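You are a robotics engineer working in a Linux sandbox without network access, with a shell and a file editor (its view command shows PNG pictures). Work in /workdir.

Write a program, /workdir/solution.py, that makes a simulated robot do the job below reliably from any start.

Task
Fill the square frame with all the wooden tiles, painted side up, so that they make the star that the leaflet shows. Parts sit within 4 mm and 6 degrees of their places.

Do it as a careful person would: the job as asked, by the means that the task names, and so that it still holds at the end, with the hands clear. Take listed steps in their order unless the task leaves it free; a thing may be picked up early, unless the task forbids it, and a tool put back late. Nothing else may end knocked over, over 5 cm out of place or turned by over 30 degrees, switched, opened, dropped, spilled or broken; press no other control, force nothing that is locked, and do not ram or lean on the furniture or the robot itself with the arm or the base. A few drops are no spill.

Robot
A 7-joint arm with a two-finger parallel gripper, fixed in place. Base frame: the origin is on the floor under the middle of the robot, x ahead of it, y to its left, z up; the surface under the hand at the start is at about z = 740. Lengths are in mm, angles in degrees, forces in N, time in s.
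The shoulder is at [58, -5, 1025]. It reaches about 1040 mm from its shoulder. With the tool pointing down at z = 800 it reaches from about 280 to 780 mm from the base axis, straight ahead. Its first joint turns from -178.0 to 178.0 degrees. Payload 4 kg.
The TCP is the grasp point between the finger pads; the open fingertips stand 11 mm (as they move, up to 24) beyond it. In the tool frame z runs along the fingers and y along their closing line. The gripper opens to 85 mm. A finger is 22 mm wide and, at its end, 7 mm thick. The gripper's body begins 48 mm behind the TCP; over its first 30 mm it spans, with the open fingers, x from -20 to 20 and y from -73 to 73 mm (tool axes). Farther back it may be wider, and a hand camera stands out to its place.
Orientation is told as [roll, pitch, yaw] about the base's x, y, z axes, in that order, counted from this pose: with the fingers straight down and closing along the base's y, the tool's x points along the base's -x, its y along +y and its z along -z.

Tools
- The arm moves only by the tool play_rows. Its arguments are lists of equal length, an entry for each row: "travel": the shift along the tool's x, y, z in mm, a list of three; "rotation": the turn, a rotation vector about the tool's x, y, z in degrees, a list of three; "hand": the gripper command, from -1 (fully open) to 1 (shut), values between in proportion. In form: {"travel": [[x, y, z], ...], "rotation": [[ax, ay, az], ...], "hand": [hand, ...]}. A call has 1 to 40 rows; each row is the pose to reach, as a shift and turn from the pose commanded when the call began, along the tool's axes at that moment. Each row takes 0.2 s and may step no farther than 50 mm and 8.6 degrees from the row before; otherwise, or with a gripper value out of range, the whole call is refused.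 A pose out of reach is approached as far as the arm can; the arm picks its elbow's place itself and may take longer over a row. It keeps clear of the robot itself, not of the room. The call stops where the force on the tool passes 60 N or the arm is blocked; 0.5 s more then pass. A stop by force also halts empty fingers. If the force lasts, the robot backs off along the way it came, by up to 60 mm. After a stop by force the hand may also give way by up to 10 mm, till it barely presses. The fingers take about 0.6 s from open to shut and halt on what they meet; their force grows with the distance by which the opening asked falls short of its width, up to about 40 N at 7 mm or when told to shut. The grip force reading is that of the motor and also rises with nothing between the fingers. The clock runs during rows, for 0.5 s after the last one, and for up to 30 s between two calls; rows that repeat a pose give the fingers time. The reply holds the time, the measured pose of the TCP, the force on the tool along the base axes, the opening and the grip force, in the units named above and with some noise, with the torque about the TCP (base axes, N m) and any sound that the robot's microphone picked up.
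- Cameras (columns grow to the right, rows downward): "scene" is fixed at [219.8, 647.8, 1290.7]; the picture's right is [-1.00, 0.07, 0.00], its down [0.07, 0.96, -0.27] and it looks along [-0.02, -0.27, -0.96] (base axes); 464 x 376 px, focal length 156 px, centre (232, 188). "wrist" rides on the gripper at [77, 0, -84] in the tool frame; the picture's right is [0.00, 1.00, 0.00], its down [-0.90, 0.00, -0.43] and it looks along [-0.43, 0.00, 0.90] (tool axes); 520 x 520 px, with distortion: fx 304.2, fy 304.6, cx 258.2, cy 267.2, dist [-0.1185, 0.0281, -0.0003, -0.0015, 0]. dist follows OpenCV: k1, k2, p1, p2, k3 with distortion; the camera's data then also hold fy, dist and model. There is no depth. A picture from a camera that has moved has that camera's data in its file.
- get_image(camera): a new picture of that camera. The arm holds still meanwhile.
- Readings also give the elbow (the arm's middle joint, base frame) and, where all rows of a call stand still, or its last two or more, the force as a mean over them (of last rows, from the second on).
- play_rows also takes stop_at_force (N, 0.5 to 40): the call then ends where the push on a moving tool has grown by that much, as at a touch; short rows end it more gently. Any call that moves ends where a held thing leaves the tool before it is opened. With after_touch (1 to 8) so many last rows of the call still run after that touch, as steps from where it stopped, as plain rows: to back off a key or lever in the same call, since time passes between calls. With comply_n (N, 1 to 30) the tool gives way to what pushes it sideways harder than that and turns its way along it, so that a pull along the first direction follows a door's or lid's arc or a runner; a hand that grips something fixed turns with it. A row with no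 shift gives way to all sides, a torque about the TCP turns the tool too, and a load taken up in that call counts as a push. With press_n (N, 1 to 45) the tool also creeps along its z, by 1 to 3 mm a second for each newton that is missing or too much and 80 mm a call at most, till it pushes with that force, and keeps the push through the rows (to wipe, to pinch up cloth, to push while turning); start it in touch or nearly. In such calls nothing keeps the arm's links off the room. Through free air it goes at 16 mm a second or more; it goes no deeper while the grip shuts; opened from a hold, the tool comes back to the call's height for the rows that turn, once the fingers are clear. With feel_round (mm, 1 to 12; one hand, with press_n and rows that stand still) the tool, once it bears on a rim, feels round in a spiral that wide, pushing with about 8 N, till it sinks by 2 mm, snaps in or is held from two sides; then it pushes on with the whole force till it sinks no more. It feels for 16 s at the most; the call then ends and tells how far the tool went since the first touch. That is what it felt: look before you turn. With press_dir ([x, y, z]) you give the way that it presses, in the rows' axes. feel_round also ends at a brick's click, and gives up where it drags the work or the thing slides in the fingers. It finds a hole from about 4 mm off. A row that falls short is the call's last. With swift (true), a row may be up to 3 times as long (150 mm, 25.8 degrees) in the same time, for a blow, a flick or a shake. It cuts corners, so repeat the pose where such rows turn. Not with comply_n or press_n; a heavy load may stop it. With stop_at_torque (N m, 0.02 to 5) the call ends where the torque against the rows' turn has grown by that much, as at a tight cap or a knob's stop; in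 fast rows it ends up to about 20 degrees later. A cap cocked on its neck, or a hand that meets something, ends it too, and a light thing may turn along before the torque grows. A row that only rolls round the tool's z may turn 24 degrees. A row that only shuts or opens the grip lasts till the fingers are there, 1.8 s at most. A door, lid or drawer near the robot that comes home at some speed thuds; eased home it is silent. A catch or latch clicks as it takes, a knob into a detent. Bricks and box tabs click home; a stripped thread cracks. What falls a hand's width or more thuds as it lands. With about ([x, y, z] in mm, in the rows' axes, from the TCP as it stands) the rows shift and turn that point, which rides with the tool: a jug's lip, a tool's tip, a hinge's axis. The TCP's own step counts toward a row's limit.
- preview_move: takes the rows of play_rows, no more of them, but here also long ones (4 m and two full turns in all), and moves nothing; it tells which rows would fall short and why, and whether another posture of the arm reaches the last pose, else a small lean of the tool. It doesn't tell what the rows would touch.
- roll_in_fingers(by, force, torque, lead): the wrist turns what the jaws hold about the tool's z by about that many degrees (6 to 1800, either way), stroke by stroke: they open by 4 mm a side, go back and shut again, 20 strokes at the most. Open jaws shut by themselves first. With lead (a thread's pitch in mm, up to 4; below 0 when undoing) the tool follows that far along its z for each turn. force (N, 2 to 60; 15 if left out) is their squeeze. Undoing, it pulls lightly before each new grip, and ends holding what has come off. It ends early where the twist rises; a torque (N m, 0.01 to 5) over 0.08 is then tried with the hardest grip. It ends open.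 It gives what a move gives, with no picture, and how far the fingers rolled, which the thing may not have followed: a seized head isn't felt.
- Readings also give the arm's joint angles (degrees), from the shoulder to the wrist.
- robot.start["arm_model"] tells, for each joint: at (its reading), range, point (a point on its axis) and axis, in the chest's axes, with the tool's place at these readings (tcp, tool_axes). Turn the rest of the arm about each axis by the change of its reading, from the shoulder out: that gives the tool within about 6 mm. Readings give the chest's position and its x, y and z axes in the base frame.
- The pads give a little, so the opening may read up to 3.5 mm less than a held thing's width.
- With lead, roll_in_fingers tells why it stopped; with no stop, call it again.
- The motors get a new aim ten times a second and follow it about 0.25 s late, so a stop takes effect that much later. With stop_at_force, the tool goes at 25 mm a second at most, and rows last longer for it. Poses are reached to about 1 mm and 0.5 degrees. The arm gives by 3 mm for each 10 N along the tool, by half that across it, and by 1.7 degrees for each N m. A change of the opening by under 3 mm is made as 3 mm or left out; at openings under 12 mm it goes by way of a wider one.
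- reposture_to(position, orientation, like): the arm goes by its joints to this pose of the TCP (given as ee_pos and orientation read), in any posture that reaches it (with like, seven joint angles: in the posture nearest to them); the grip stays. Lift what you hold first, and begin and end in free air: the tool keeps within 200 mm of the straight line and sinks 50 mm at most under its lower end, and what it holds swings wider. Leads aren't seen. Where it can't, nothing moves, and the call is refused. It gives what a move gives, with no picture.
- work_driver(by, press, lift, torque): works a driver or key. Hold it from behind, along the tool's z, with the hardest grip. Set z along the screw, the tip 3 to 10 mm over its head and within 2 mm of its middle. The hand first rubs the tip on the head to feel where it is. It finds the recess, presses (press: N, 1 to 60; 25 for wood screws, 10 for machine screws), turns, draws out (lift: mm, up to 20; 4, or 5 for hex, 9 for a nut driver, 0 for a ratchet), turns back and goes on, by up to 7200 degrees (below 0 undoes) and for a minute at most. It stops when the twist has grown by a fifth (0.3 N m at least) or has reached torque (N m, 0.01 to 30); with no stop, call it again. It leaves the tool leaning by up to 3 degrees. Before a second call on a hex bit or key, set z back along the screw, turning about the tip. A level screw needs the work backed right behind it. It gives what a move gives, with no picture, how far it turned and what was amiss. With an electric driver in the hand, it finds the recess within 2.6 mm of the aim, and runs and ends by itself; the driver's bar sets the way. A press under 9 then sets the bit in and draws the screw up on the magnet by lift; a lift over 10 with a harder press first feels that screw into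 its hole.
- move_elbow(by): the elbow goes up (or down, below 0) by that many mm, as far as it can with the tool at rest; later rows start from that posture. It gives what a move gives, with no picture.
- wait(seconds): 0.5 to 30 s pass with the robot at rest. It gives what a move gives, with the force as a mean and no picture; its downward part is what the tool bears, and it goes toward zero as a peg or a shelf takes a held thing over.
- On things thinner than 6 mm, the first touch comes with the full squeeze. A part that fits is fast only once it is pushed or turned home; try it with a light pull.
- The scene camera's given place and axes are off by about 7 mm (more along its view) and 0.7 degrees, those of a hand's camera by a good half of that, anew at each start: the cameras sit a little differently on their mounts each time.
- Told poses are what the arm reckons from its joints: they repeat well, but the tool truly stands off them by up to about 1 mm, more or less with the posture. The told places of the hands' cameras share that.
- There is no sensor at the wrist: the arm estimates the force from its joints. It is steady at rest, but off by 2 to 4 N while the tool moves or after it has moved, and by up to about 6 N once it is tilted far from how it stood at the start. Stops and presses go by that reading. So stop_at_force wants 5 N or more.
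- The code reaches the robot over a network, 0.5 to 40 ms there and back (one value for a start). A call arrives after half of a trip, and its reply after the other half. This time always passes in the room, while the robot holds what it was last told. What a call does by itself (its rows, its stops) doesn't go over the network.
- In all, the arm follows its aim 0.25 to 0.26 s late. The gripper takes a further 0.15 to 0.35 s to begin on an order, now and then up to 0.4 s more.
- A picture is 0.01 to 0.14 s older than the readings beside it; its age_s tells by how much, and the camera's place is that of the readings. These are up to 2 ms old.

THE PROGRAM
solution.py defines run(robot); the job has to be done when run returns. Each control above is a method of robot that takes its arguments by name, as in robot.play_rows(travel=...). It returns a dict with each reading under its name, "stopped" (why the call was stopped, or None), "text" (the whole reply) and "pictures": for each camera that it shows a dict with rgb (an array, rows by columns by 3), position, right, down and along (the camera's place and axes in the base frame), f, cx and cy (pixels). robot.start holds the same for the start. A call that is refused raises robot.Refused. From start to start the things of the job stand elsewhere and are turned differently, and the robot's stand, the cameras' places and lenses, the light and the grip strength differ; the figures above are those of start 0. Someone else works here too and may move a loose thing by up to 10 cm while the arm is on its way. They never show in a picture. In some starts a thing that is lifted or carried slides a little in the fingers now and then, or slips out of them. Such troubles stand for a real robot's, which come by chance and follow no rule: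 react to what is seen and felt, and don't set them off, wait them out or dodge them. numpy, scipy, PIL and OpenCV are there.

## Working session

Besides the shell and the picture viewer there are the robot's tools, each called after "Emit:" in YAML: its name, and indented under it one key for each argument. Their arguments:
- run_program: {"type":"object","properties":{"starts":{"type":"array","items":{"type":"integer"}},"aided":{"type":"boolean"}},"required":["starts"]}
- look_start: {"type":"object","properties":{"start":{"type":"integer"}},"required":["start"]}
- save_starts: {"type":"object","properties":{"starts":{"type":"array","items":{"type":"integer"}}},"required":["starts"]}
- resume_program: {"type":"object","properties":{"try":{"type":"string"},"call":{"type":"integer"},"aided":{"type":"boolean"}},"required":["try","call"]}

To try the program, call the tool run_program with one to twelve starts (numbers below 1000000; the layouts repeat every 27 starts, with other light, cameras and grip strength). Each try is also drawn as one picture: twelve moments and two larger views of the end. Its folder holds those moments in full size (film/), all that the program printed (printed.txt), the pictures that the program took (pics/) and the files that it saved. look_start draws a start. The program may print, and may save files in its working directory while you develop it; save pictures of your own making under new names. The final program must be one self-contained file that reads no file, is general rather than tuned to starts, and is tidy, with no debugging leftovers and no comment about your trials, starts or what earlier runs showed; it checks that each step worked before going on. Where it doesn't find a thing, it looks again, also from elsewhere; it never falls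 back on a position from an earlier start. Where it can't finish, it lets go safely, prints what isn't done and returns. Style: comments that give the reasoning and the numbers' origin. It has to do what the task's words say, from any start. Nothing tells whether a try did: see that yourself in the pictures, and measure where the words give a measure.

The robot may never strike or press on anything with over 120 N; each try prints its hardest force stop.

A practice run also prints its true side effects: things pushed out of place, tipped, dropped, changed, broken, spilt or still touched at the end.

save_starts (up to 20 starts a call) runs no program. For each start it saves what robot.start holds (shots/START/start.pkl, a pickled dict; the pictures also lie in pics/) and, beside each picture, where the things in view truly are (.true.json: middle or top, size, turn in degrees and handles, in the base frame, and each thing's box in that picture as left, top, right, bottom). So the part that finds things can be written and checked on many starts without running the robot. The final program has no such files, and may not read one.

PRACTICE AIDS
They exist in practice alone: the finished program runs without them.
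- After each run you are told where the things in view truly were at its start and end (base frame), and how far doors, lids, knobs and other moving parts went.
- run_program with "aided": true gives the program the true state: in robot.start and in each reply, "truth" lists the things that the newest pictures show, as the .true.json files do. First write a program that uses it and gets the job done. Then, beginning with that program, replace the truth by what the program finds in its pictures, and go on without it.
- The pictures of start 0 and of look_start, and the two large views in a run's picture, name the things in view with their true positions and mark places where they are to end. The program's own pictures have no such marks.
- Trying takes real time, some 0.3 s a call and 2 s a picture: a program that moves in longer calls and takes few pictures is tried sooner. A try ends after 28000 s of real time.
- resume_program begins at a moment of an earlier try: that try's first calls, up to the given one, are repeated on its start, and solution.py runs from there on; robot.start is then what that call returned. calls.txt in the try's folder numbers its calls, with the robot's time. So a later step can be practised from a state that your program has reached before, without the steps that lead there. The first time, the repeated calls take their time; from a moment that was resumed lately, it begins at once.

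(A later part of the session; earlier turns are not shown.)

View /workdir/my/a.png

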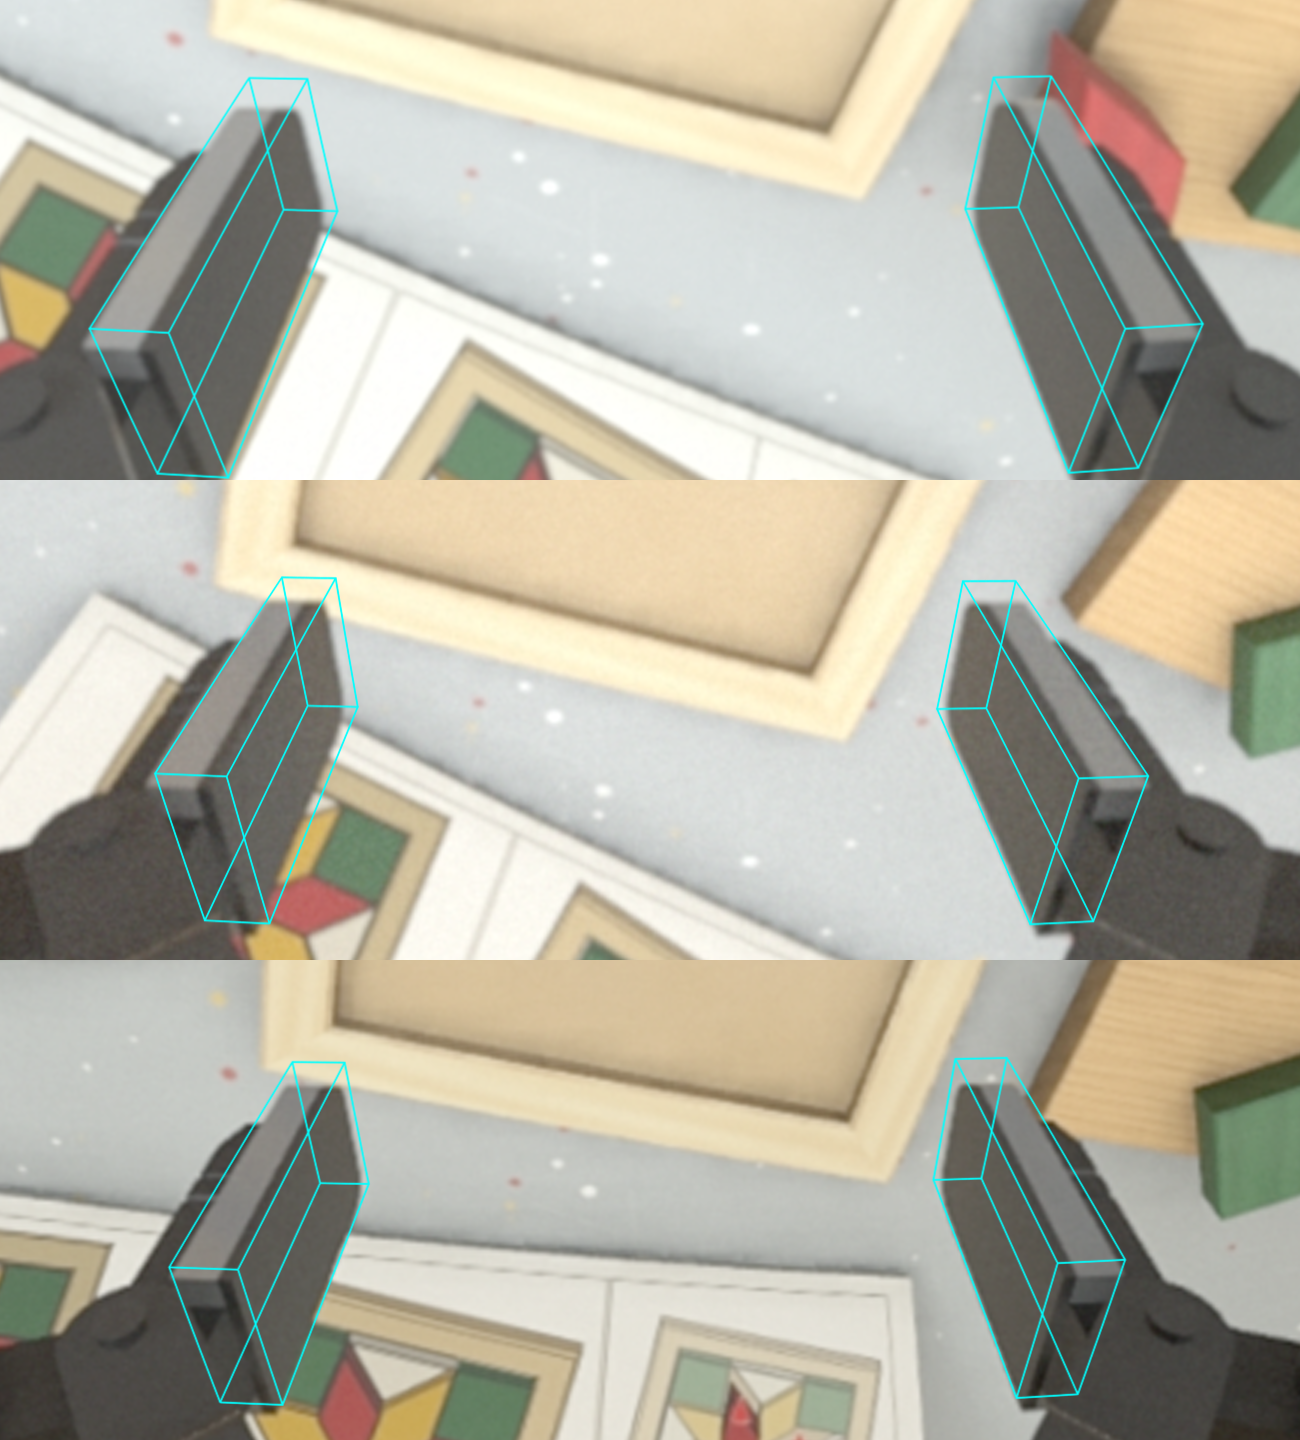

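```bash
cd /workdir; ls -la . src my; cat src/a_base.py src/b_shapes.py src/b2_hand.py
```

```text
.:
total 48
drwxr-xr-x  8 agent agent  4096 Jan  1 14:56 .
drwxr-xr-x 22 root  root   4096 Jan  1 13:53 ..
drwxr-xr-x  2 agent agent  4096 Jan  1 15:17 my
drwxr-xr-x  2 agent agent  4096 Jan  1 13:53 pics
drwxr-xr-x 15 agent agent  4096 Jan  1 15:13 runs
drwxr-xr-x 34 agent agent  4096 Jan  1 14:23 shots
-rw-r--r--  1 agent agent 11580 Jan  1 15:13 solution.py
drwxr-xr-x  2 agent agent  4096 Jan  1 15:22 src
drwxr-xr-x  3 agent agent  4096 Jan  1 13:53 start0

my:
total 11648
drwxr-xr-x 2 agent agent    4096 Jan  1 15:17 .
drwxr-xr-x 8 agent agent    4096 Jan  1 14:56 ..
-rw-r--r-- 1 agent agent 1826974 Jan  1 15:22 a.png
-rw-r--r-- 1 agent agent 2291297 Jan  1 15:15 b.png
-rw-r--r-- 1 agent agent    2649 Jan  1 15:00 cal.py
-rw-r--r-- 1 agent agent    2197 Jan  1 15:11 col.py
-rw-r--r-- 1 agent agent    1129 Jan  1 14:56 collect.py
-rw-r--r-- 1 agent agent     568 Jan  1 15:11 data.py
-rw-r--r-- 1 agent agent    1744 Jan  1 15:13 exp.py
-rw-r--r-- 1 agent agent     979 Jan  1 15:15 h.py
-rw-r--r-- 1 agent agent     959 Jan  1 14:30 leaf.py
-rw-r--r-- 1 agent agent     877 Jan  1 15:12 m.py
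-rw-r--r-- 1 agent agent     596 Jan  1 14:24 mont.py
-rw-r--r-- 1 agent agent 2614759 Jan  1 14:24 mont0.png
-rw-r--r-- 1 agent agent 2580669 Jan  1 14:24 mont1.png
-rw-r--r-- 1 agent agent 2532298 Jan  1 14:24 mont2.png
-rw-r--r-- 1 agent agent    1526 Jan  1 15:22 pad.py
-rw-r--r-- 1 agent agent     331 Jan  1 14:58 show.py
-rw-r--r-- 1 agent agent     743 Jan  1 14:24 stat.py
-rw-r--r-- 1 agent agent     497 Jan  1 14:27 tile.py
-rw-r--r-- 1 agent agent     956 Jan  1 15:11 w.py

src:
total 36
drwxr-xr-x 2 agent agent 4096 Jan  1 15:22 .
drwxr-xr-x 8 agent agent 4096 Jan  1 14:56 ..
-rw-r--r-- 1 agent agent 2633 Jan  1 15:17 a_base.py
-rw-r--r-- 1 agent agent 1454 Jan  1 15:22 b2_hand.py
-rw-r--r-- 1 agent agent 3050 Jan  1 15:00 b_shapes.py
-rw-r--r-- 1 agent agent 6346 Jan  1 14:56 c_arm.py
-rw-r--r-- 1 agent agent 6761 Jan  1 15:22 d_view.py
import functools

import cv2
import numpy as np
from scipy.spatial.transform import Rotation

UP = np.array([0.0, 0.0, 1.0])
TOOL_DOWN = np.diag([-1.0, 1.0, -1.0])   # tool axes at orientation [0, 0, 0]


class Trouble(Exception):
    """A step did not work; the caller looks again and tries anew."""


def note(*words):
    """Progress line for whoever watches the job."""
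    print(*words)


# ---------------------------------------------------------------- geometry

def unit(v):
    return v / np.linalg.norm(v, axis=-1, keepdims=True)


def turn(vector):
    """Rotation matrix of a rotation vector in degrees."""
    return cv2.Rodrigues(np.radians(np.asarray(vector, float)))[0]


def turn_vector(matrix):
    return Rotation.from_matrix(matrix).as_rotvec(degrees=True)


def spin(angle):
    return turn(UP * angle)


def heading(v):
    return np.degrees(np.arctan2(v[1], v[0]))


def along(angle):
    return np.array([np.cos(np.radians(angle)), np.sin(np.radians(angle)), 0.0])


def wrap(angle, period=360.0):
    return (angle + period / 2) % period - period / 2


def angle_between(a, b):
    return np.degrees(np.arccos(np.clip(np.dot(a, b), -1.0, 1.0)))


def shortest_turn(a, b):
    """The least rotation that takes unit vector a to unit vector b."""
    axis = np.cross(a, b)
    if np.linalg.norm(axis) < 1e-9:
        axis = np.cross(a, [0.6, 0.0, 0.8])
    return turn(unit(axis) * angle_between(a, b))


class Pose:
    """A rigid placement: axes R (columns) and origin p."""

    def __init__(self, R=None, p=(0.0, 0.0, 0.0)):
        self.R = np.eye(3) if R is None else R
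        self.p = np.array(p, float)

    def __matmul__(self, other):
        return Pose(self.R @ other.R, self.R @ other.p + self.p)

    def __call__(self, points):
        return np.asarray(points, float) @ self.R.T + self.p

    def inverse(self):
        return Pose(self.R.T, -self.R.T @ self.p)

    def local(self, points):
        return (np.asarray(points, float) - self.p) @ self.R

    def shifted(self, shift):
        return Pose(self.R, self.p + shift)

    def raised(self, height):
        return self.shifted(UP * height)

    def at_height(self, z):
        return self.raised(z - self.p[2])

    def nudged(self, step):
        """Shifted by step[:3] and turned about its origin by step[3:] (outer axes)."""
        return Pose(turn(step[3:]) @ self.R, self.p + step[:3])

    def step_to(self, other):
        return np.r_[other.p - self.p, turn_vector(other.R @ self.R.T)]

    @property
    def yaw(self):
        return heading(self.R[:, 0])


def tool_pose(p, yaw):
    return Pose(spin(yaw) @ TOOL_DOWN, p)


# ------------------------------------------------------------------ shapes

class Prism:
    """A convex outline (counter-clockwise) drawn out along z, about its middle."""

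    def __init__(self, outline, height):
        self.outline = np.array(outline, float)
        self.height = height
        n = len(self.outline)
        self.corners = np.vstack([np.c_[self.outline, np.full(n, z)] for z in (height / 2, -height / 2)])
        sides = np.roll(self.outline, -1, 0) - self.outline
        # Faces: top, bottom, then the sides; each runs counter-clockwise seen from outside.
        self.normals = np.vstack([UP, -UP, unit(np.c_[sides[:, 1], -sides[:, 0], np.zeros(n)])])
        self.faces = [list(range(n)), list(range(2 * n - 1, n - 1, -1))]
        self.faces += [[i, n + i, n + (i + 1) % n, (i + 1) % n] for i in range(n)]
        self.offsets = np.array([self.corners[f[0]] @ m for f, m in zip(self.faces, self.normals)])
        owner = {(a, b): k for k, f in enumerate(self.faces) for a, b in zip(f, f[1:] + f[:1])}
        self.edges = [(a, b, k, owner[b, a]) for (a, b), k in owner.items()]
        self.radius = np.linalg.norm(self.corners, axis=1).max()

    def distance(self, points):
        """Distance of local points outside the nearest face plane (below 0 inside)."""
        return (points @ self.normals.T - self.offsets).max(axis=-1)

    def blocks(self, eye, points, grow=0.0):
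        """Which sight lines from eye to the local points pass through the prism."""
        slope = (points - eye) @ self.normals.T
        cut = (self.offsets + grow - self.normals @ eye) / np.where(np.abs(slope) < 1e-9, 1e-9, slope)
        enter = np.where(slope < 0, cut, 0.0).max(axis=1)
        leave = np.where(slope >= 0, cut, 1.0).min(axis=1)
        return enter < np.minimum(leave, 1.0)

    def surface(self, spacing):
        """Points spread over all faces."""
        points = []
        for face in self.faces:
            c = self.corners[face + face[-1:]][:4]
            a, b = (np.linspace(0, 1, int(np.linalg.norm(c[k] - c[0]) / spacing) + 2) for k in (1, 3))
            a, b = (g.reshape(-1, 1) for g in np.meshgrid(a, b))
            points.append((c[0] * (1 - a) + c[1] * a) * (1 - b) + (c[3] * (1 - a) + c[2] * a) * b)
        return np.unique(np.vstack(points).round(3), axis=0)


def box(x, y, z):
    return Prism(np.array([(1, -1), (1, 1), (-1, 1), (-1, -1)]) * [x / 2, y / 2], z)


class Body:
    """A prism somewhere in the room."""

    def __init__(self, shape, pose):
        self.shape, self.pose = shape, pose

    @property
    def corners(self):
        return self.pose(self.shape.corners)

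    def distance(self, points):
        return self.shape.distance(self.pose.local(points))

    def blocks(self, eye, points, grow=0.0):
        return self.shape.blocks(self.pose.local(eye), self.pose.local(points), grow)


def block(x, y, z):
    """A box from its spans along the three axes."""
    low, high = np.sort([x, y, z], axis=1).T
    return Body(box(*(high - low)), Pose(p=(low + high) / 2))


# -------------------------------------------------------------------- hand

PARTS_IN_VIEW = 10   # the first so many of hand_parts can show in a wrist picture


def finger_tip(width):
    """How far the fingertips stand beyond the TCP: 11 mm open, 24 mm shut. They
    swing on 57 mm links that stand upright at an opening of 11 mm."""
    return 24.0 - 57.2 + np.sqrt(57.2 ** 2 - (width / 2 - 5.5) ** 2)


@functools.lru_cache(maxsize=None)
def hand_parts(width):
    """Boxes round the hand in the tool's axes, from the robot's description and its
    pictures: pads, finger links, body, camera, the wrist's modules and the wrist."""
    half, tip = width / 2, finger_tip(width)
    parts = [block((-11, 11), (s * half, s * (half + 7.5)), (tip - 38, tip)) for s in (1, -1)]
    for s in (1, -1):
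        parts.append(block((-12, 12), (s * (half + 3), s * (half + 15)), (tip - 45, tip - 20)))
        parts.append(block((-15, 15), (s * (half + 1), s * (half + 31)), (tip - 65, tip - 38)))
        parts.append(block((-20, 20), (s * 10, s * min(half + 44, 73)), (-50, tip - 48)))
    parts.append(block((-20, 20), (-73, 73), (-85, -48)))
    parts.append(block((-32, 32), (-42, 42), (-100, -55)))
    parts.append(block((-54, 46), (-40, 40), (-145, -92)))
    parts.append(block((68, 100), (-17, 17), (-116, -83)))
    parts.append(block((38, 76), (-48, 48), (-160, -125)))
    parts.append(block((-46, 46), (-46, 46), (-350, -140)))
    return parts
```

```bash
cd /workdir; cat src/c_arm.py src/d_view.py
```

```text
# --------------------------------------------------------------------- arm

class Arm:
    """Absolute moves on top of play_rows, which only knows relative rows."""

    REACH = 718.0        # shoulder to wrist: 735 stretched, less a margin for a bent elbow
    HAND = 309.5         # wrist centre to TCP, from the arm model
    ROLL_LIMIT = 168.0   # the last joint ends at 175

    def __init__(self, robot):
        self.robot = robot
        model = robot.start["arm_model"]
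        chest = Pose(np.array(robot.start["chest axes"]).T, robot.start["chest position"])
        self.rest = np.array(model["at"])
        self.points = chest(model["point"])
        self.axes = unit(np.array(model["axis"]) @ chest.R.T)
        self.limits = np.array(model["range"])
        self.shoulder = np.r_[self.points[0, :2], self.points[1, 2]]
        self.read(robot.start)
        self.rest_pose = self.aim = self.pose
        self.opening = 85.0

    def read(self, reply):
        self.reply = reply
        turned = Rotation.from_euler("xyz", reply["orientation"], degrees=True).as_matrix()
        self.pose = Pose(turned @ TOOL_DOWN, reply["ee_pos"])
        self.joints = np.array(reply["joint angles"])
        self.width = reply["grip_width"]
        self.force = np.array(reply["contact_force"])

    def azimuth(self, p):
        return heading(p - self.shoulder)

    def stretch(self, pose):
        """How far the wrist centre would be from the shoulder."""
        return np.linalg.norm(pose.p - self.HAND * pose.R[:, 2] - self.shoulder)

    def forward(self, joints):
        """Tool pose and Jacobian (mm and degrees, per degree) at these joint angles."""
        chain, points, axes = Pose(), [], []
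        for point, axis, angle in zip(self.points, self.axes, joints - self.rest):
            points.append(chain(point))
            axes.append(chain.R @ axis)
            R = turn(axis * angle)
            chain = chain @ Pose(R, point - R @ point)
        pose = chain @ self.rest_pose
        axes = np.array(axes)
        return pose, np.hstack([np.radians(np.cross(axes, pose.p - points)), axes]).T

    def follow(self, joints, poses):
        """Joint angles after following the poses with least motion, and the
        most that a joint came too near its end on the way (degrees)."""
        weight = np.array([0.2, 0.2, 0.2, 1.0, 1.0, 1.0])
        margin = 175.0 - self.ROLL_LIMIT
        excess = -margin
        for goal in poses:
            for _ in range(2):
                pose, J = self.forward(joints)
                J = J * weight[:, None]
                error = pose.step_to(goal) * weight
                joints = joints + J.T @ np.linalg.solve(J @ J.T + 1e-3 * np.eye(6), error)
            over = np.maximum(self.limits[:, 0] - joints, joints - self.limits[:, 1]) + margin
            excess = max(excess, over.max())
        return joints, excess

    @staticmethod
    def line(start, goal, laps=0, step=40.0, sweep=8.0):
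        """Poses on the straight way to goal. The tool's z swings over directly,
        while the roll about it takes the short way plus so many full turns."""
        swing = shortest_turn(start.R[:, 2], goal.R[:, 2])
        roll = heading(((swing @ start.R).T @ goal.R)[:, 0]) + 360.0 * laps
        swing = turn_vector(swing)
        count = max(np.linalg.norm(goal.p - start.p) / step,
                    np.hypot(np.linalg.norm(swing), roll) / sweep, 1.0)
        parts = np.linspace(0.0, 1.0, int(np.ceil(count)) + 1)[1:]
        return [Pose(turn(swing * a) @ start.R @ spin(roll * a), start.p + (goal.p - start.p) * a)
                for a in parts]

    def winding(self, start, joints, goal):
        """Which way round to roll so that the last joint stays in its range.
        Returns the laps, the joints at the goal and their excess (see follow)."""
        end, excess = self.follow(joints, self.line(start, goal, 0, 90.0, 25.0))
        laps = int(np.round(end[6] / 360.0)) if abs(end[6]) > 180.0 else 0
        if laps:
            end, excess = self.follow(joints, self.line(start, goal, laps, 90.0, 25.0))
        return laps, end, excess

    def play(self, poses, **options):
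        """Run through the poses; False if the arm was stopped or fell short."""
        while poses:
            # A call has 40 rows at most; 20 rows of 8 degrees also stay below half a turn.
            far = any(np.trace(self.aim.R.T @ q.R) < -0.9 for q in poses[:40])
            count = 20 if far else 40
            part, poses = poses[:count], poses[count:]
            rows = [self.aim.inverse() @ q for q in part]
            self.read(self.robot.play_rows(
                travel=[row.p.tolist() for row in rows],
                rotation=[turn_vector(row.R).tolist() for row in rows],
                hand=[1.0 - self.opening / 42.5] * len(rows), **options))
            if self.reply["stopped"] or "out of reach" in self.reply["text"]:
                self.aim = self.pose     # the robot then counts from where it got to
                return False
            self.aim = Pose(Rotation.from_matrix(part[-1].R).as_matrix(), part[-1].p)
        return True

    def move(self, *goals, step=40.0, **options):
        """Move in free air through the goals, or raise Trouble."""
        poses, start, joints = [], self.aim, self.joints
        for goal in goals:
            laps, joints, _ = self.winding(start, joints, goal)
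            poses += self.line(start, goal, laps, step)
            start = goal
        if not self.play(poses + poses[-1:], **options):
            raise Trouble("the arm did not get there: %s" % self.reply["text"].splitlines()[-1])
        # The joints stick by some 0.5 mm at random; only a lasting error is a drift of the aim.
        self.aim = self.aim.nudged(0.3 * self.aim.step_to(self.pose))

    def view_pose(self, target, height, side=0.0):
        """Tool over the target, with the camera toward the robot (side 0) or turned
        from there, leaning in from the robot's side where it would not reach upright."""
        azimuth = self.azimuth(target)
        for lean in range(0, 50, 2):
            R = turn(along(azimuth - 90.0) * lean) @ spin(azimuth + side) @ TOOL_DOWN
            pose = Pose(R, target - R[:, 2] * height)
            if self.stretch(pose) < self.REACH - 15.0:
                break
        return pose


# ---------------------------------------------------------------- pictures

class View:
    """A wrist picture with the camera's place. mount["fix"] corrects the told
    place; it is shared, so that older views gain from a later calibration."""

    def __init__(self, picture, tool, width, mount):
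        self.rgb = picture["rgb"]
        self.size = np.array(self.rgb.shape[1::-1])
        self.focal = np.array([picture["f"], picture.get("fy", picture["f"])])
        self.centre = np.array([picture["cx"], picture["cy"]])
        self.dist = np.array(picture.get("dist", np.zeros(5)), float)
        axes = np.array([picture["right"], picture["down"], picture["along"]]).T
        self.told = Pose(Rotation.from_matrix(axes).as_matrix(), picture["position"])
        self.tool, self.width, self.mount = tool, width, mount
        # Wood grain and shadows are mostly lightness, so lightness counts half.
        self.lab = cv2.cvtColor(self.rgb.astype(np.float32) / 255, cv2.COLOR_RGB2Lab) * np.float32([0.5, 1, 1])

    @property
    def camera(self):
        return self.told @ self.mount["fix"]

    def project(self, points):
        """Pixels of points; those behind or far beside the camera land off the picture."""
        local = self.camera.local(points)
        xy = local[..., :2] / np.maximum(local[..., 2:], 1e-3)
        x, y = xy[..., 0], xy[..., 1]
        k1, k2, p1, p2, k3 = self.dist
        r2 = np.minimum(x * x + y * y, 2.5)
        near = r2 < 2.5
        gain = 1 + r2 * (k1 + r2 * (k2 + r2 * k3))
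        skew = np.stack([2 * p1 * x * y + p2 * (r2 + 2 * x * x), p1 * (r2 + 2 * y * y) + 2 * p2 * x * y], -1)
        return np.clip((xy * gain[..., None] + skew * near[..., None]) * self.focal + self.centre, -5e3, 5e3)

    def rays(self, pixels):
        matrix = np.array([[self.focal[0], 0, self.centre[0]], [0, self.focal[1], self.centre[1]], [0, 0, 1]])
        xy = cv2.undistortPointsIter(np.array(pixels, float).reshape(-1, 1, 2), matrix, self.dist, None, None,
                                     (cv2.TERM_CRITERIA_COUNT, 12, 0))[:, 0]
        return unit(np.c_[xy, np.ones(len(xy))]) @ self.camera.R.T

    def on_level(self, pixels, z):
        rays, eye = self.rays(pixels), self.camera.p
        return eye + rays * ((z - eye[2]) / np.minimum(rays[:, 2:], -0.05))

    def inside(self, pixels, border=2.0):
        return ((pixels >= border) & (pixels <= self.size - 1 - border)).all(axis=-1)

    @staticmethod
    def sample(image, pixels, how=cv2.INTER_LINEAR):
        grid = np.float32(pixels).reshape(len(pixels), -1, 2)
        values = cv2.remap(image, grid, None, how, borderMode=cv2.BORDER_REPLICATE)
        return values.reshape(pixels.shape[:-1] + image.shape[2:])

    def hidden(self, points, bodies=(), grow=0.0):
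        """Which points the fingers, the hand or the bodies hide."""
        eye = self.camera.p
        out = ~self.inside(self.project(points))
        for body in bodies:
            out |= body.blocks(eye, points, grow)
        eye, points = self.tool.local(eye), self.tool.local(points)
        for part in hand_parts(self.width)[:PARTS_IN_VIEW]:
            out |= part.blocks(eye, points, 1.0)
        return out


class Edges:
    """Sample points on edges, each with the way along the edge and into its face."""

    def __init__(self, segments, spacing):
        """segments: (start, end, direction into the face, tag)."""
        rows = [np.zeros((0, 10))]
        for start, end, inward, tag in segments:
            count = max(int(np.linalg.norm(end - start) / spacing), 2)
            points = start + (end - start) * np.linspace(0, 1, count + 2)[1:-1, None]
            rows.append(np.c_[points, np.tile(np.r_[unit(end - start), inward, tag], (count, 1))])
        self.rows = np.vstack(rows)

    points = property(lambda self: self.rows[:, :3])

    def keep(self, which):
        self.rows = self.rows[which]
        return self

    def measure(self, view, reach):
        """Search reach pixels to both sides of each sample for the step away from
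        its face's colour. Gives the step's offset (pixels, outward), a weight from
        its contrast, and how the sample's own offset changes as it moves in the room."""
        points = self.points
        if not len(points):
            return np.zeros(0), np.zeros(0), np.zeros((0, 3))
        pixels = view.project(points)
        slopes = np.stack([view.project(points + 0.1 * e) - pixels for e in np.eye(3)], -1) / 0.1
        way = unit(np.einsum("nij,nj->ni", slopes, self.rows[:, 3:6]))
        out = way[:, ::-1] * [1, -1]
        out *= -np.sign(np.einsum("ni,nij,nj->n", out, slopes, self.rows[:, 6:9]))[:, None]
        steps = np.arange(-reach - 2.0, reach + 2.01, 0.5)
        line = pixels[:, None] + steps[:, None] * out[:, None]
        profile = np.mean([view.sample(view.lab, line + k * way[:, None]) for k in (-2, -1, 0, 1, 2)], axis=0)
        change = profile[:, 2:] - profile[:, :-2]
        rise = np.linalg.norm(change, axis=2)
        if reach <= 4:
            # Near the answer the face's own colour is known: a step back toward it is another edge.
            away = profile[:, 2:] - profile[:, :3].mean(axis=1, keepdims=True)
            rise = np.where(np.einsum("nsc,nsc->ns", change, away) > 0, rise, 0.0)
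        steps = steps[1:-1]
        peak = (rise[:, 1:-1] >= rise[:, :-2]) & (rise[:, 1:-1] > rise[:, 2:])
        merit = np.sqrt(rise[:, 1:-1]) * peak * np.exp(-(steps[1:-1] / (reach + 1.0)) ** 2)
        best, n = merit.argmax(axis=1) + 1, np.arange(len(points))
        before, top, after = (rise[n, best + k] for k in (-1, 0, 1))
        offset = steps[best] + 0.25 * (before - after) / np.minimum(before - 2 * top + after, -1e-6)
        weight = np.clip((top - 1.0) / 4.0, 0.0, 1.0) * (merit.max(axis=1) > 0)
        weight *= view.inside(line[:, 0]) & view.inside(line[:, -1])
        return np.where(weight > 0, offset, 0.0), weight, np.einsum("ni,nij->nj", out, slopes)


def twist_rows(points, slopes, centre):
    """How the offsets change as a body shifts (mm) and turns about centre (degrees)."""
    return np.c_[slopes, np.radians(np.cross(points - centre, slopes))]


def robust_solve(rows, offsets, weights, scale, give, pull=0.0):
    """Least squares that lets go of outliers beyond about scale pixels. give is how
    far each unknown may be expected to stray from pull; edges are good to 0.7 pixels."""
    step = np.zeros(rows.shape[1])
    stiff = 1.0 / np.asarray(give, float) ** 2
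    for widen in (3.0, 2.0, 1.0, 1.0):
        w = weights / (1 + ((offsets - rows @ step) / (scale * widen)) ** 2) ** 2 / 0.7 ** 2
        step = np.linalg.solve(rows.T @ (rows * w[:, None]) + np.diag(stiff), rows.T @ (w * offsets) + stiff * pull)
    return step
```

```bash
cd /workdir; cat my/cal.py my/data.py my/pad.py my/show.py my/tile.py; cat solution.py
```

```text
import pickle,sys,time
exec(''.join(open(f'/workdir/src/{f}.py').read() for f in ('a_base','b_shapes','b2_hand','c_arm','d_view')))
sys.path.insert(0,'my'); from show import grid
def frame_edges(pose,O,H,sp=4):
    seg=[]
    for k in range(4):
        u,v=along(90*k),along(90*k+90)
        seg.append((pose(u*O-v*O),pose(u*O+v*O),pose.R@-u,k))
        seg.append((pose(u*H-v*H),pose(u*H+v*H),pose.R@u,4+k))
    return Edges(seg,sp)
def calibrate(views,pose,mount,free_dims=True,dz=0.01,own=0.25):
    O,H=102.,80.
    nv=len(views); told=[v.told for v in views]; acc=np.zeros(12+6*nv)
    for reach in (14,14,8,4,3,2,2,2):
        A,b,w=[],[],[]
        for i,v in enumerate(views):
            e=frame_edges(pose,O,H); e.keep(~v.hidden(e.points))
            off,wt,sl=e.measure(v,reach); cam=v.camera
            r=np.zeros((len(off),12+6*nv)); t=-twist_rows(e.points,sl,cam.p)
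            r[:,:3]=t[:,:3]@v.told.R; r[:,3:6]=t[:,3:]@v.told.R
            r[:,6:10]=twist_rows(e.points,sl,pose.p)[:,[0,1,2,5]]
            d=(sl*e.rows[:,6:9]).sum(1); r[:,10]=-d*(e.rows[:,9]<4); r[:,11]=d*(e.rows[:,9]>=4)
            r[:,12+6*i:18+6*i]=t
            A.append(r);b.append(off);w.append(wt)
        A,b,w=np.vstack(A),np.hstack(b),np.hstack(w)
        give=np.r_[[4]*3,[1]*3,20,20,dz,10,[2 if free_dims and reach<5 else 1e-3]*2,np.tile([own*.3]*3+[own*.03]*3,nv)]
        s=robust_solve(A,b,w,max(reach/4,.5),give,-acc); acc+=s
        mount['fix']=mount['fix'].nudged(s[:6]); pose=pose.nudged(np.r_[s[6:9],0,0,s[9]]); O+=s[10];H+=s[11]
        for i,v in enumerate(views): v.told=v.told.nudged(s[12+6*i:18+6*i])
    res=(b-A@s)[w>.3]
    return pose,O,H,acc,np.median(abs(res))*1.48
if __name__=='__main__':
  np.set_printoptions(precision=2,suppress=True,linewidth=200)
  for s in (27,31,32,37,42,48,49,50,53):
    L=pickle.load(open(f'runs/006_start{s}/log.pkl','rb')); mount={'fix':Pose()}
    fr=[t for t in L[0]['truth'] if 'frame' in t['name']][0]
    V=[View(l['pic'],Pose(*l['pose']),l['width'],mount) for l in L]
    t=time.time()
    pose,O,H,acc,r=calibrate(V[:5],Pose(spin(fr['yaw']),fr['centre'][:2]+[755.5]),mount)
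    print(s,pose.p-fr['centre'],round(pose.yaw-fr['yaw'],2),'O %.2f H %.2f'%(O,H),acc[:6],'res %.2f'%r,'own',abs(acc[12:].reshape(-1,6)).max(0),round(time.time()-t,1))
  L=pickle.load(open('runs/005_start16/log.pkl','rb')); mount={'fix':Pose()}
  V=[View(l[1],Pose(Rotation.from_euler('xyz',l[2]['orientation'],degrees=True).as_matrix()@TOOL_DOWN,l[2]['ee_pos']),85,mount) for l in L]
  pose,O,H,acc,r=calibrate(V,Pose(spin(-45),[387,430,755.5]),mount,dz=3); print(pose.p,O,H,acc[:6],r); print(acc[12:].reshape(-1,6))
exec(open('/workdir/my/cal.py').read().split("if __name__")[0])
np.set_printoptions(precision=2,suppress=True,linewidth=200)
STARTS=(27,31,32,37,42,48,49,50,53)
def load(s):
    L=pickle.load(open(f'runs/006_start{s}/log.pkl','rb')); mount={'fix':Pose()}
    fr=[t for t in L[0]['truth'] if 'frame' in t['name']][0]
    V=[View(l['pic'],Pose(*l['pose']),l['width'],mount) for l in L]
    pose,O,H,acc,r=calibrate(V[:5],Pose(spin(fr['yaw']),fr['centre'][:2]+[755.5]),mount)
    T=list({tuple(t['centre']):t for l in L for t in l['truth']}.values())
    return V,pose,T
exec(open('/workdir/my/data.py').read())
def draw(v,bodies,sc=1,im=None,col=(0,255,255)):
    if im is None: im=cv2.resize(v.rgb,None,fx=sc,fy=sc,interpolation=cv2.INTER_CUBIC)
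    for b in bodies:
        C=b.corners
        for a,c,f,g in b.shape.edges:
            P=(v.project(np.linspace(C[a],C[c],8))+.5)*sc-.5
            cv2.polylines(im,[np.int32(P*16)],False,col,1,cv2.LINE_AA,4)
    return im
if __name__=='__main__':
  ims=[]
  for s in (27,32,42):
    V,pose,T=load(s); v=V[1]
    v.rgb=(255*(v.rgb/255.)**.6).astype('u1')
    im=draw(v,[Body(b.shape,v.tool@b.pose) for b in hand_parts(v.width)[:2]],3)
    x,y=v.project(v.tool([0,0,-5]))*3
    ims.append(cv2.getRectSubPix(im,(1300,480),(x,y)))
  grid(ims,1,1)
  def pad_edges(v,shift):
    seg=[]; half=v.width/2+shift[3]; tip=finger_tip(v.width)
    for s in (1,-1):
        P=lambda x,y,z: v.tool(np.array([x,s*(half+y),tip+z])+shift[:3]); D=lambda *d: v.tool.R@(np.array(d)*[1,s,1])
        seg+=[(P(10,1,0),P(10,6,0),D(0,0,-1),s),(P(9,0,0),P(-6,0,0),D(0,0,-1),s),(P(-11,0,-6),P(-11,0,-30),D(1,0,0),s)]
    return Edges(seg,1)
  for s in STARTS:
    V,pose,T=load(s); sh=np.zeros(4)
    for reach in (8,8,4,3,2):
        A,b,w=[],[],[]
        for v in V[:6]:
            e=pad_edges(v,sh); o,wt,sl=e.measure(v,reach); l=sl@v.tool.R; A.append(np.c_[l,l[:,1]*e.rows[:,9]]); b.append(o); w.append(wt)
        A,b,w=np.vstack(A),np.hstack(b),np.hstack(w)
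        st=robust_solve(A,b,w,max(reach/4,.5),[3,3,3,.01]); sh+=st
    print(s,sh,np.median(abs(b-A@st)))
import pickle,cv2,numpy as np,sys
def grid(ims,cols,sc,out='my/a.png'):
    ims=[cv2.resize(i,None,fx=sc,fy=sc,interpolation=cv2.INTER_AREA if sc<1 else cv2.INTER_CUBIC) for i in ims]
    while len(ims)%cols: ims.append(ims[0]*0)
    cv2.imwrite(out,np.vstack([np.hstack(ims[i:i+cols]) for i in range(0,len(ims),cols)])[:,:,::-1])
import sys,cv2,numpy as np
# usage: tile.py out cols scale files...
out,cols,sc=sys.argv[1],int(sys.argv[2]),float(sys.argv[3])
ims=[]
for f in sys.argv[4:]:
    im=cv2.imread(f); im=cv2.resize(im,(int(520*sc),int(520*sc)),interpolation=cv2.INTER_CUBIC if sc>1 else cv2.INTER_AREA)
    cv2.putText(im,f.split('/')[-1][:-4],(3,14),0,0.45,(0,255,255),1); ims.append(im)
while len(ims)%cols: ims.append(ims[0]*0)
cv2.imwrite(out,np.vstack([np.hstack(ims[i:i+cols]) for i in range(0,len(ims),cols)]))
import itertools

import cv2
import numpy as np
from scipy.spatial.transform import Rotation

UP = np.array([0.0, 0.0, 1.0])
TOOL_DOWN = np.diag([-1.0, 1.0, -1.0])   # tool axes at orientation [0, 0, 0]


class Trouble(Exception):
    """A step did not work; the caller looks again and tries anew."""


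def note(*words):
    """Progress line for whoever watches the job."""
    print(*words)


# ---------------------------------------------------------------- geometry

def unit(v):
    return v / np.linalg.norm(v, axis=-1, keepdims=True)


def turn(vector):
    """Rotation matrix of a rotation vector in degrees."""
    return cv2.Rodrigues(np.radians(np.asarray(vector, float)))[0]


def turn_vector(matrix):
    return Rotation.from_matrix(matrix).as_rotvec(degrees=True)


def spin(angle):
    return turn(UP * angle)


def heading(v):
    return np.degrees(np.arctan2(v[1], v[0]))


def along(angle):
    return np.array([np.cos(np.radians(angle)), np.sin(np.radians(angle)), 0.0])


def wrap(angle, period=360.0):
    return (angle + period / 2) % period - period / 2


def angle_between(a, b):
    return np.degrees(np.arccos(np.clip(np.dot(a, b), -1.0, 1.0)))


def shortest_turn(a, b):
    """The least rotation that takes unit vector a to unit vector b."""
    axis = np.cross(a, b)
    if np.linalg.norm(axis) < 1e-9:
        axis = np.cross(a, [0.6, 0.0, 0.8])
    return turn(unit(axis) * angle_between(a, b))


class Pose:
    """A rigid placement: axes R (columns) and origin p."""

    def __init__(self, R=None, p=(0.0, 0.0, 0.0)):
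        self.R = np.eye(3) if R is None else R
        self.p = np.array(p, float)

    def __matmul__(self, other):
        return Pose(self.R @ other.R, self.R @ other.p + self.p)

    def __call__(self, points):
        return np.asarray(points, float) @ self.R.T + self.p

    def inverse(self):
        return Pose(self.R.T, -self.R.T @ self.p)

    def local(self, points):
        return (np.asarray(points, float) - self.p) @ self.R

    def shifted(self, shift):
        return Pose(self.R, self.p + shift)

    def raised(self, height):
        return self.shifted(UP * height)

    def at_height(self, z):
        return self.raised(z - self.p[2])

    def nudged(self, step):
        """Shifted by step[:3] and turned about its origin by step[3:] (outer axes)."""
        return Pose(turn(step[3:]) @ self.R, self.p + step[:3])

    def step_to(self, other):
        return np.r_[other.p - self.p, turn_vector(other.R @ self.R.T)]

    @property
    def yaw(self):
        return heading(self.R[:, 0])


def tool_pose(p, yaw):
    return Pose(spin(yaw) @ TOOL_DOWN, p)


def finger_tip(width):
    """How far the fingertips stand beyond the TCP: 11 mm open, 24 mm shut. They
    swing on 57 mm links, whose pivots lie 5 mm outside the shut pads' pivots."""
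    return 24.0 - 57.2 + np.sqrt(57.2 ** 2 - (width / 2 - 5.5) ** 2)


def hand_parts(width):
    """Boxes round the fingers and the hand, in the tool's axes; the pads come first."""
    half, tip = width / 2, finger_tip(width)
    parts = [block((-11, 11), (s * half, s * (half + 7.5)), (tip - 38, tip)) for s in (1, -1)]
    for s in (1, -1):
        parts.append(block((-14, 14), (s * (half + 3), s * (half + 20)), (tip - 60, tip - 20)))
        parts.append(block((-20, 20), (s * half / 2, s * (half + 32)), (tip - 75, tip - 42)))
    parts.append(block((-20, 20), (-73, 73), (-80, -48)))
    parts.append(block((-38, 38), (-42, 42), (-150, -65)))
    return parts


# --------------------------------------------------------------------- arm

class Arm:
    """Absolute moves on top of play_rows, which only knows relative rows."""

    REACH = 718.0        # shoulder to wrist: 735 stretched, less a margin for a bent elbow
    HAND = 309.5         # wrist centre to TCP, from the arm model
    ROLL_LIMIT = 168.0   # the last joint ends at 175

    def __init__(self, robot):
        self.robot = robot
        model = robot.start["arm_model"]
        chest = Pose(np.array(robot.start["chest axes"]).T, robot.start["chest position"])
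        self.rest = np.array(model["at"])
        self.points = chest(model["point"])
        self.axes = unit(np.array(model["axis"]) @ chest.R.T)
        self.limits = np.array(model["range"])
        self.shoulder = np.r_[self.points[0, :2], self.points[1, 2]]
        self.read(robot.start)
        self.rest_pose = self.aim = self.pose
        self.opening = 85.0

    def read(self, reply):
        self.reply = reply
        turned = Rotation.from_euler("xyz", reply["orientation"], degrees=True).as_matrix()
        self.pose = Pose(turned @ TOOL_DOWN, reply["ee_pos"])
        self.joints = np.array(reply["joint angles"])
        self.width = reply["grip_width"]
        self.force = np.array(reply["contact_force"])

    def azimuth(self, p):
        return heading(p - self.shoulder)

    def stretch(self, pose):
        """How far the wrist centre would be from the shoulder."""
        return np.linalg.norm(pose.p - self.HAND * pose.R[:, 2] - self.shoulder)

    def forward(self, joints):
        """Tool pose and Jacobian (mm and degrees, per degree) at these joint angles."""
        chain, points, axes = Pose(), [], []
        for point, axis, angle in zip(self.points, self.axes, joints - self.rest):
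            points.append(chain(point))
            axes.append(chain.R @ axis)
            R = turn(axis * angle)
            chain = chain @ Pose(R, point - R @ point)
        pose = chain @ self.rest_pose
        axes = np.array(axes)
        return pose, np.hstack([np.radians(np.cross(axes, pose.p - points)), axes]).T

    def follow(self, joints, poses):
        """Joint angles after following the poses with least motion, and the
        most that a joint came too near its end on the way (degrees)."""
        weight = np.array([0.2, 0.2, 0.2, 1.0, 1.0, 1.0])
        margin = 175.0 - self.ROLL_LIMIT
        excess = -margin
        for goal in poses:
            for _ in range(2):
                pose, J = self.forward(joints)
                J = J * weight[:, None]
                error = pose.step_to(goal) * weight
                joints = joints + J.T @ np.linalg.solve(J @ J.T + 1e-3 * np.eye(6), error)
            over = np.maximum(self.limits[:, 0] - joints, joints - self.limits[:, 1]) + margin
            excess = max(excess, over.max())
        return joints, excess

    @staticmethod
    def line(start, goal, laps=0, step=40.0, sweep=8.0):
        """Poses on the straight way to goal. The tool's z swings over directly,
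        while the roll about it takes the short way plus so many full turns."""
        swing = shortest_turn(start.R[:, 2], goal.R[:, 2])
        roll = heading(((swing @ start.R).T @ goal.R)[:, 0]) + 360.0 * laps
        swing = turn_vector(swing)
        count = max(np.linalg.norm(goal.p - start.p) / step,
                    np.hypot(np.linalg.norm(swing), roll) / sweep, 1.0)
        parts = np.linspace(0.0, 1.0, int(np.ceil(count)) + 1)[1:]
        return [Pose(turn(swing * a) @ start.R @ spin(roll * a), start.p + (goal.p - start.p) * a)
                for a in parts]

    def winding(self, start, joints, goal):
        """Which way round to roll so that the last joint stays in its range.
        Returns the laps, the joints at the goal and their excess (see follow)."""
        end, excess = self.follow(joints, self.line(start, goal, 0, 90.0, 25.0))
        laps = int(np.round(end[6] / 360.0)) if abs(end[6]) > 180.0 else 0
        if laps:
            end, excess = self.follow(joints, self.line(start, goal, laps, 90.0, 25.0))
        return laps, end, excess

    def play(self, poses, **options):
        """Run through the poses; False if the arm was stopped or fell short."""
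        while poses:
            # A call has 40 rows at most; 20 rows of 8 degrees also stay below half a turn.
            far = any(np.trace(self.aim.R.T @ q.R) < -0.9 for q in poses[:40])
            count = 20 if far else 40
            part, poses = poses[:count], poses[count:]
            rows = [self.aim.inverse() @ q for q in part]
            self.read(self.robot.play_rows(
                travel=[row.p.tolist() for row in rows],
                rotation=[turn_vector(row.R).tolist() for row in rows],
                hand=[1.0 - self.opening / 42.5] * len(rows), **options))
            if self.reply["stopped"] or "out of reach" in self.reply["text"]:
                self.aim = self.pose     # the robot then counts from where it got to
                return False
            self.aim = Pose(Rotation.from_matrix(part[-1].R).as_matrix(), part[-1].p)
        return True

    def move(self, *goals, step=40.0, **options):
        """Move in free air through the goals, or raise Trouble."""
        poses, start, joints = [], self.aim, self.joints
        for goal in goals:
            laps, joints, _ = self.winding(start, joints, goal)
            poses += self.line(start, goal, laps, step)
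            start = goal
        if not self.play(poses + poses[-1:], **options):
            raise Trouble("the arm did not get there: %s" % self.reply["text"].splitlines()[-1])
        # The joints stick by some 0.5 mm at random; only a lasting error is a drift of the aim.
        self.aim = self.aim.nudged(0.3 * self.aim.step_to(self.pose))

    def view_pose(self, target, height, side=0.0):
        """Tool over the target, with the camera toward the robot (side 0) or turned
        from there, leaning in from the robot's side where it would not reach upright."""
        azimuth = self.azimuth(target)
        for lean in range(0, 50, 2):
            R = turn(along(azimuth - 90.0) * lean) @ spin(azimuth + side) @ TOOL_DOWN
            pose = Pose(R, target - R[:, 2] * height)
            if self.stretch(pose) < self.REACH - 15.0:
                break
        return pose

import pickle
def run(robot):
    arm=Arm(robot); log=[]
    T=robot.start['truth']
    def pic(name,cam='wrist'):
        r=robot.get_image(camera=cam)
        log.append(dict(name=name,pic=r['pictures'][cam],pose=(arm.pose.R,arm.pose.p),width=arm.width,joints=arm.joints,truth=r['truth']))
    def hand(w):
        arm.opening=w; arm.play([arm.aim]); print(w,arm.width,arm.reply['grasp_force'],arm.reply['t'])
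    for R,w in ((turn([65,0,0])@spin(-90)@TOOL_DOWN,85),(turn([65,0,0])@spin(-180)@TOOL_DOWN,85),(turn([65,0,0])@spin(-180)@TOOL_DOWN,33)):
        try: arm.move(Pose(R,[400,540,1030]))
        except Trouble as e: print(e)
        hand(w); pic('hand','scene')
    hand(85)
    c=np.array(T[0]['centre']); c[2]=750
    for h,side in ((140,-20),(110,-110),(140,-200),(110,-290)): arm.move(arm.view_pose(c,h,side)); pic('cal')
    for t,ang,w,dst in ((T[4],65+180,46,(-50,-50)),(T[7],46+90,32.5,(0,50)),(T[12],-46-22.5+180,32.5,(40,-30))):
        p=np.array(t['centre']); p[2]=t['foot_top_z'][1]-5+finger_tip(w)
        hand(w+16)
        if t['name'][0]=='d': ang=t['yaw']+180
        g=tool_pose(p,ang)
        arm.move(g.raised(60)); pic('above'); arm.move(g,step=15); pic('at'); hand(0); pic('shut'); arm.move(g.raised(50),step=15); pic('lifted')
        d=tool_pose(np.r_[c[:2]+dst,p[2]-756+747.5],-135)
        arm.move(g.raised(60),d.raised(60)); pic('carried'); print(arm.width)
        arm.move(d.raised(12),step=15); pic('hover')
        for dz in (2,1,0,-1,-2): arm.play([d.raised(dz)]*2); print(dz,(arm.pose.p-d.p).round(1),arm.force,arm.reply['wrist_torque'])
        pic('pressed'); arm.play([d]*2)
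        hand(w+6); pic('open'); arm.move(d.raised(60),step=15); pic('after')
    pickle.dump(log,open('log.pkl','wb'))
```

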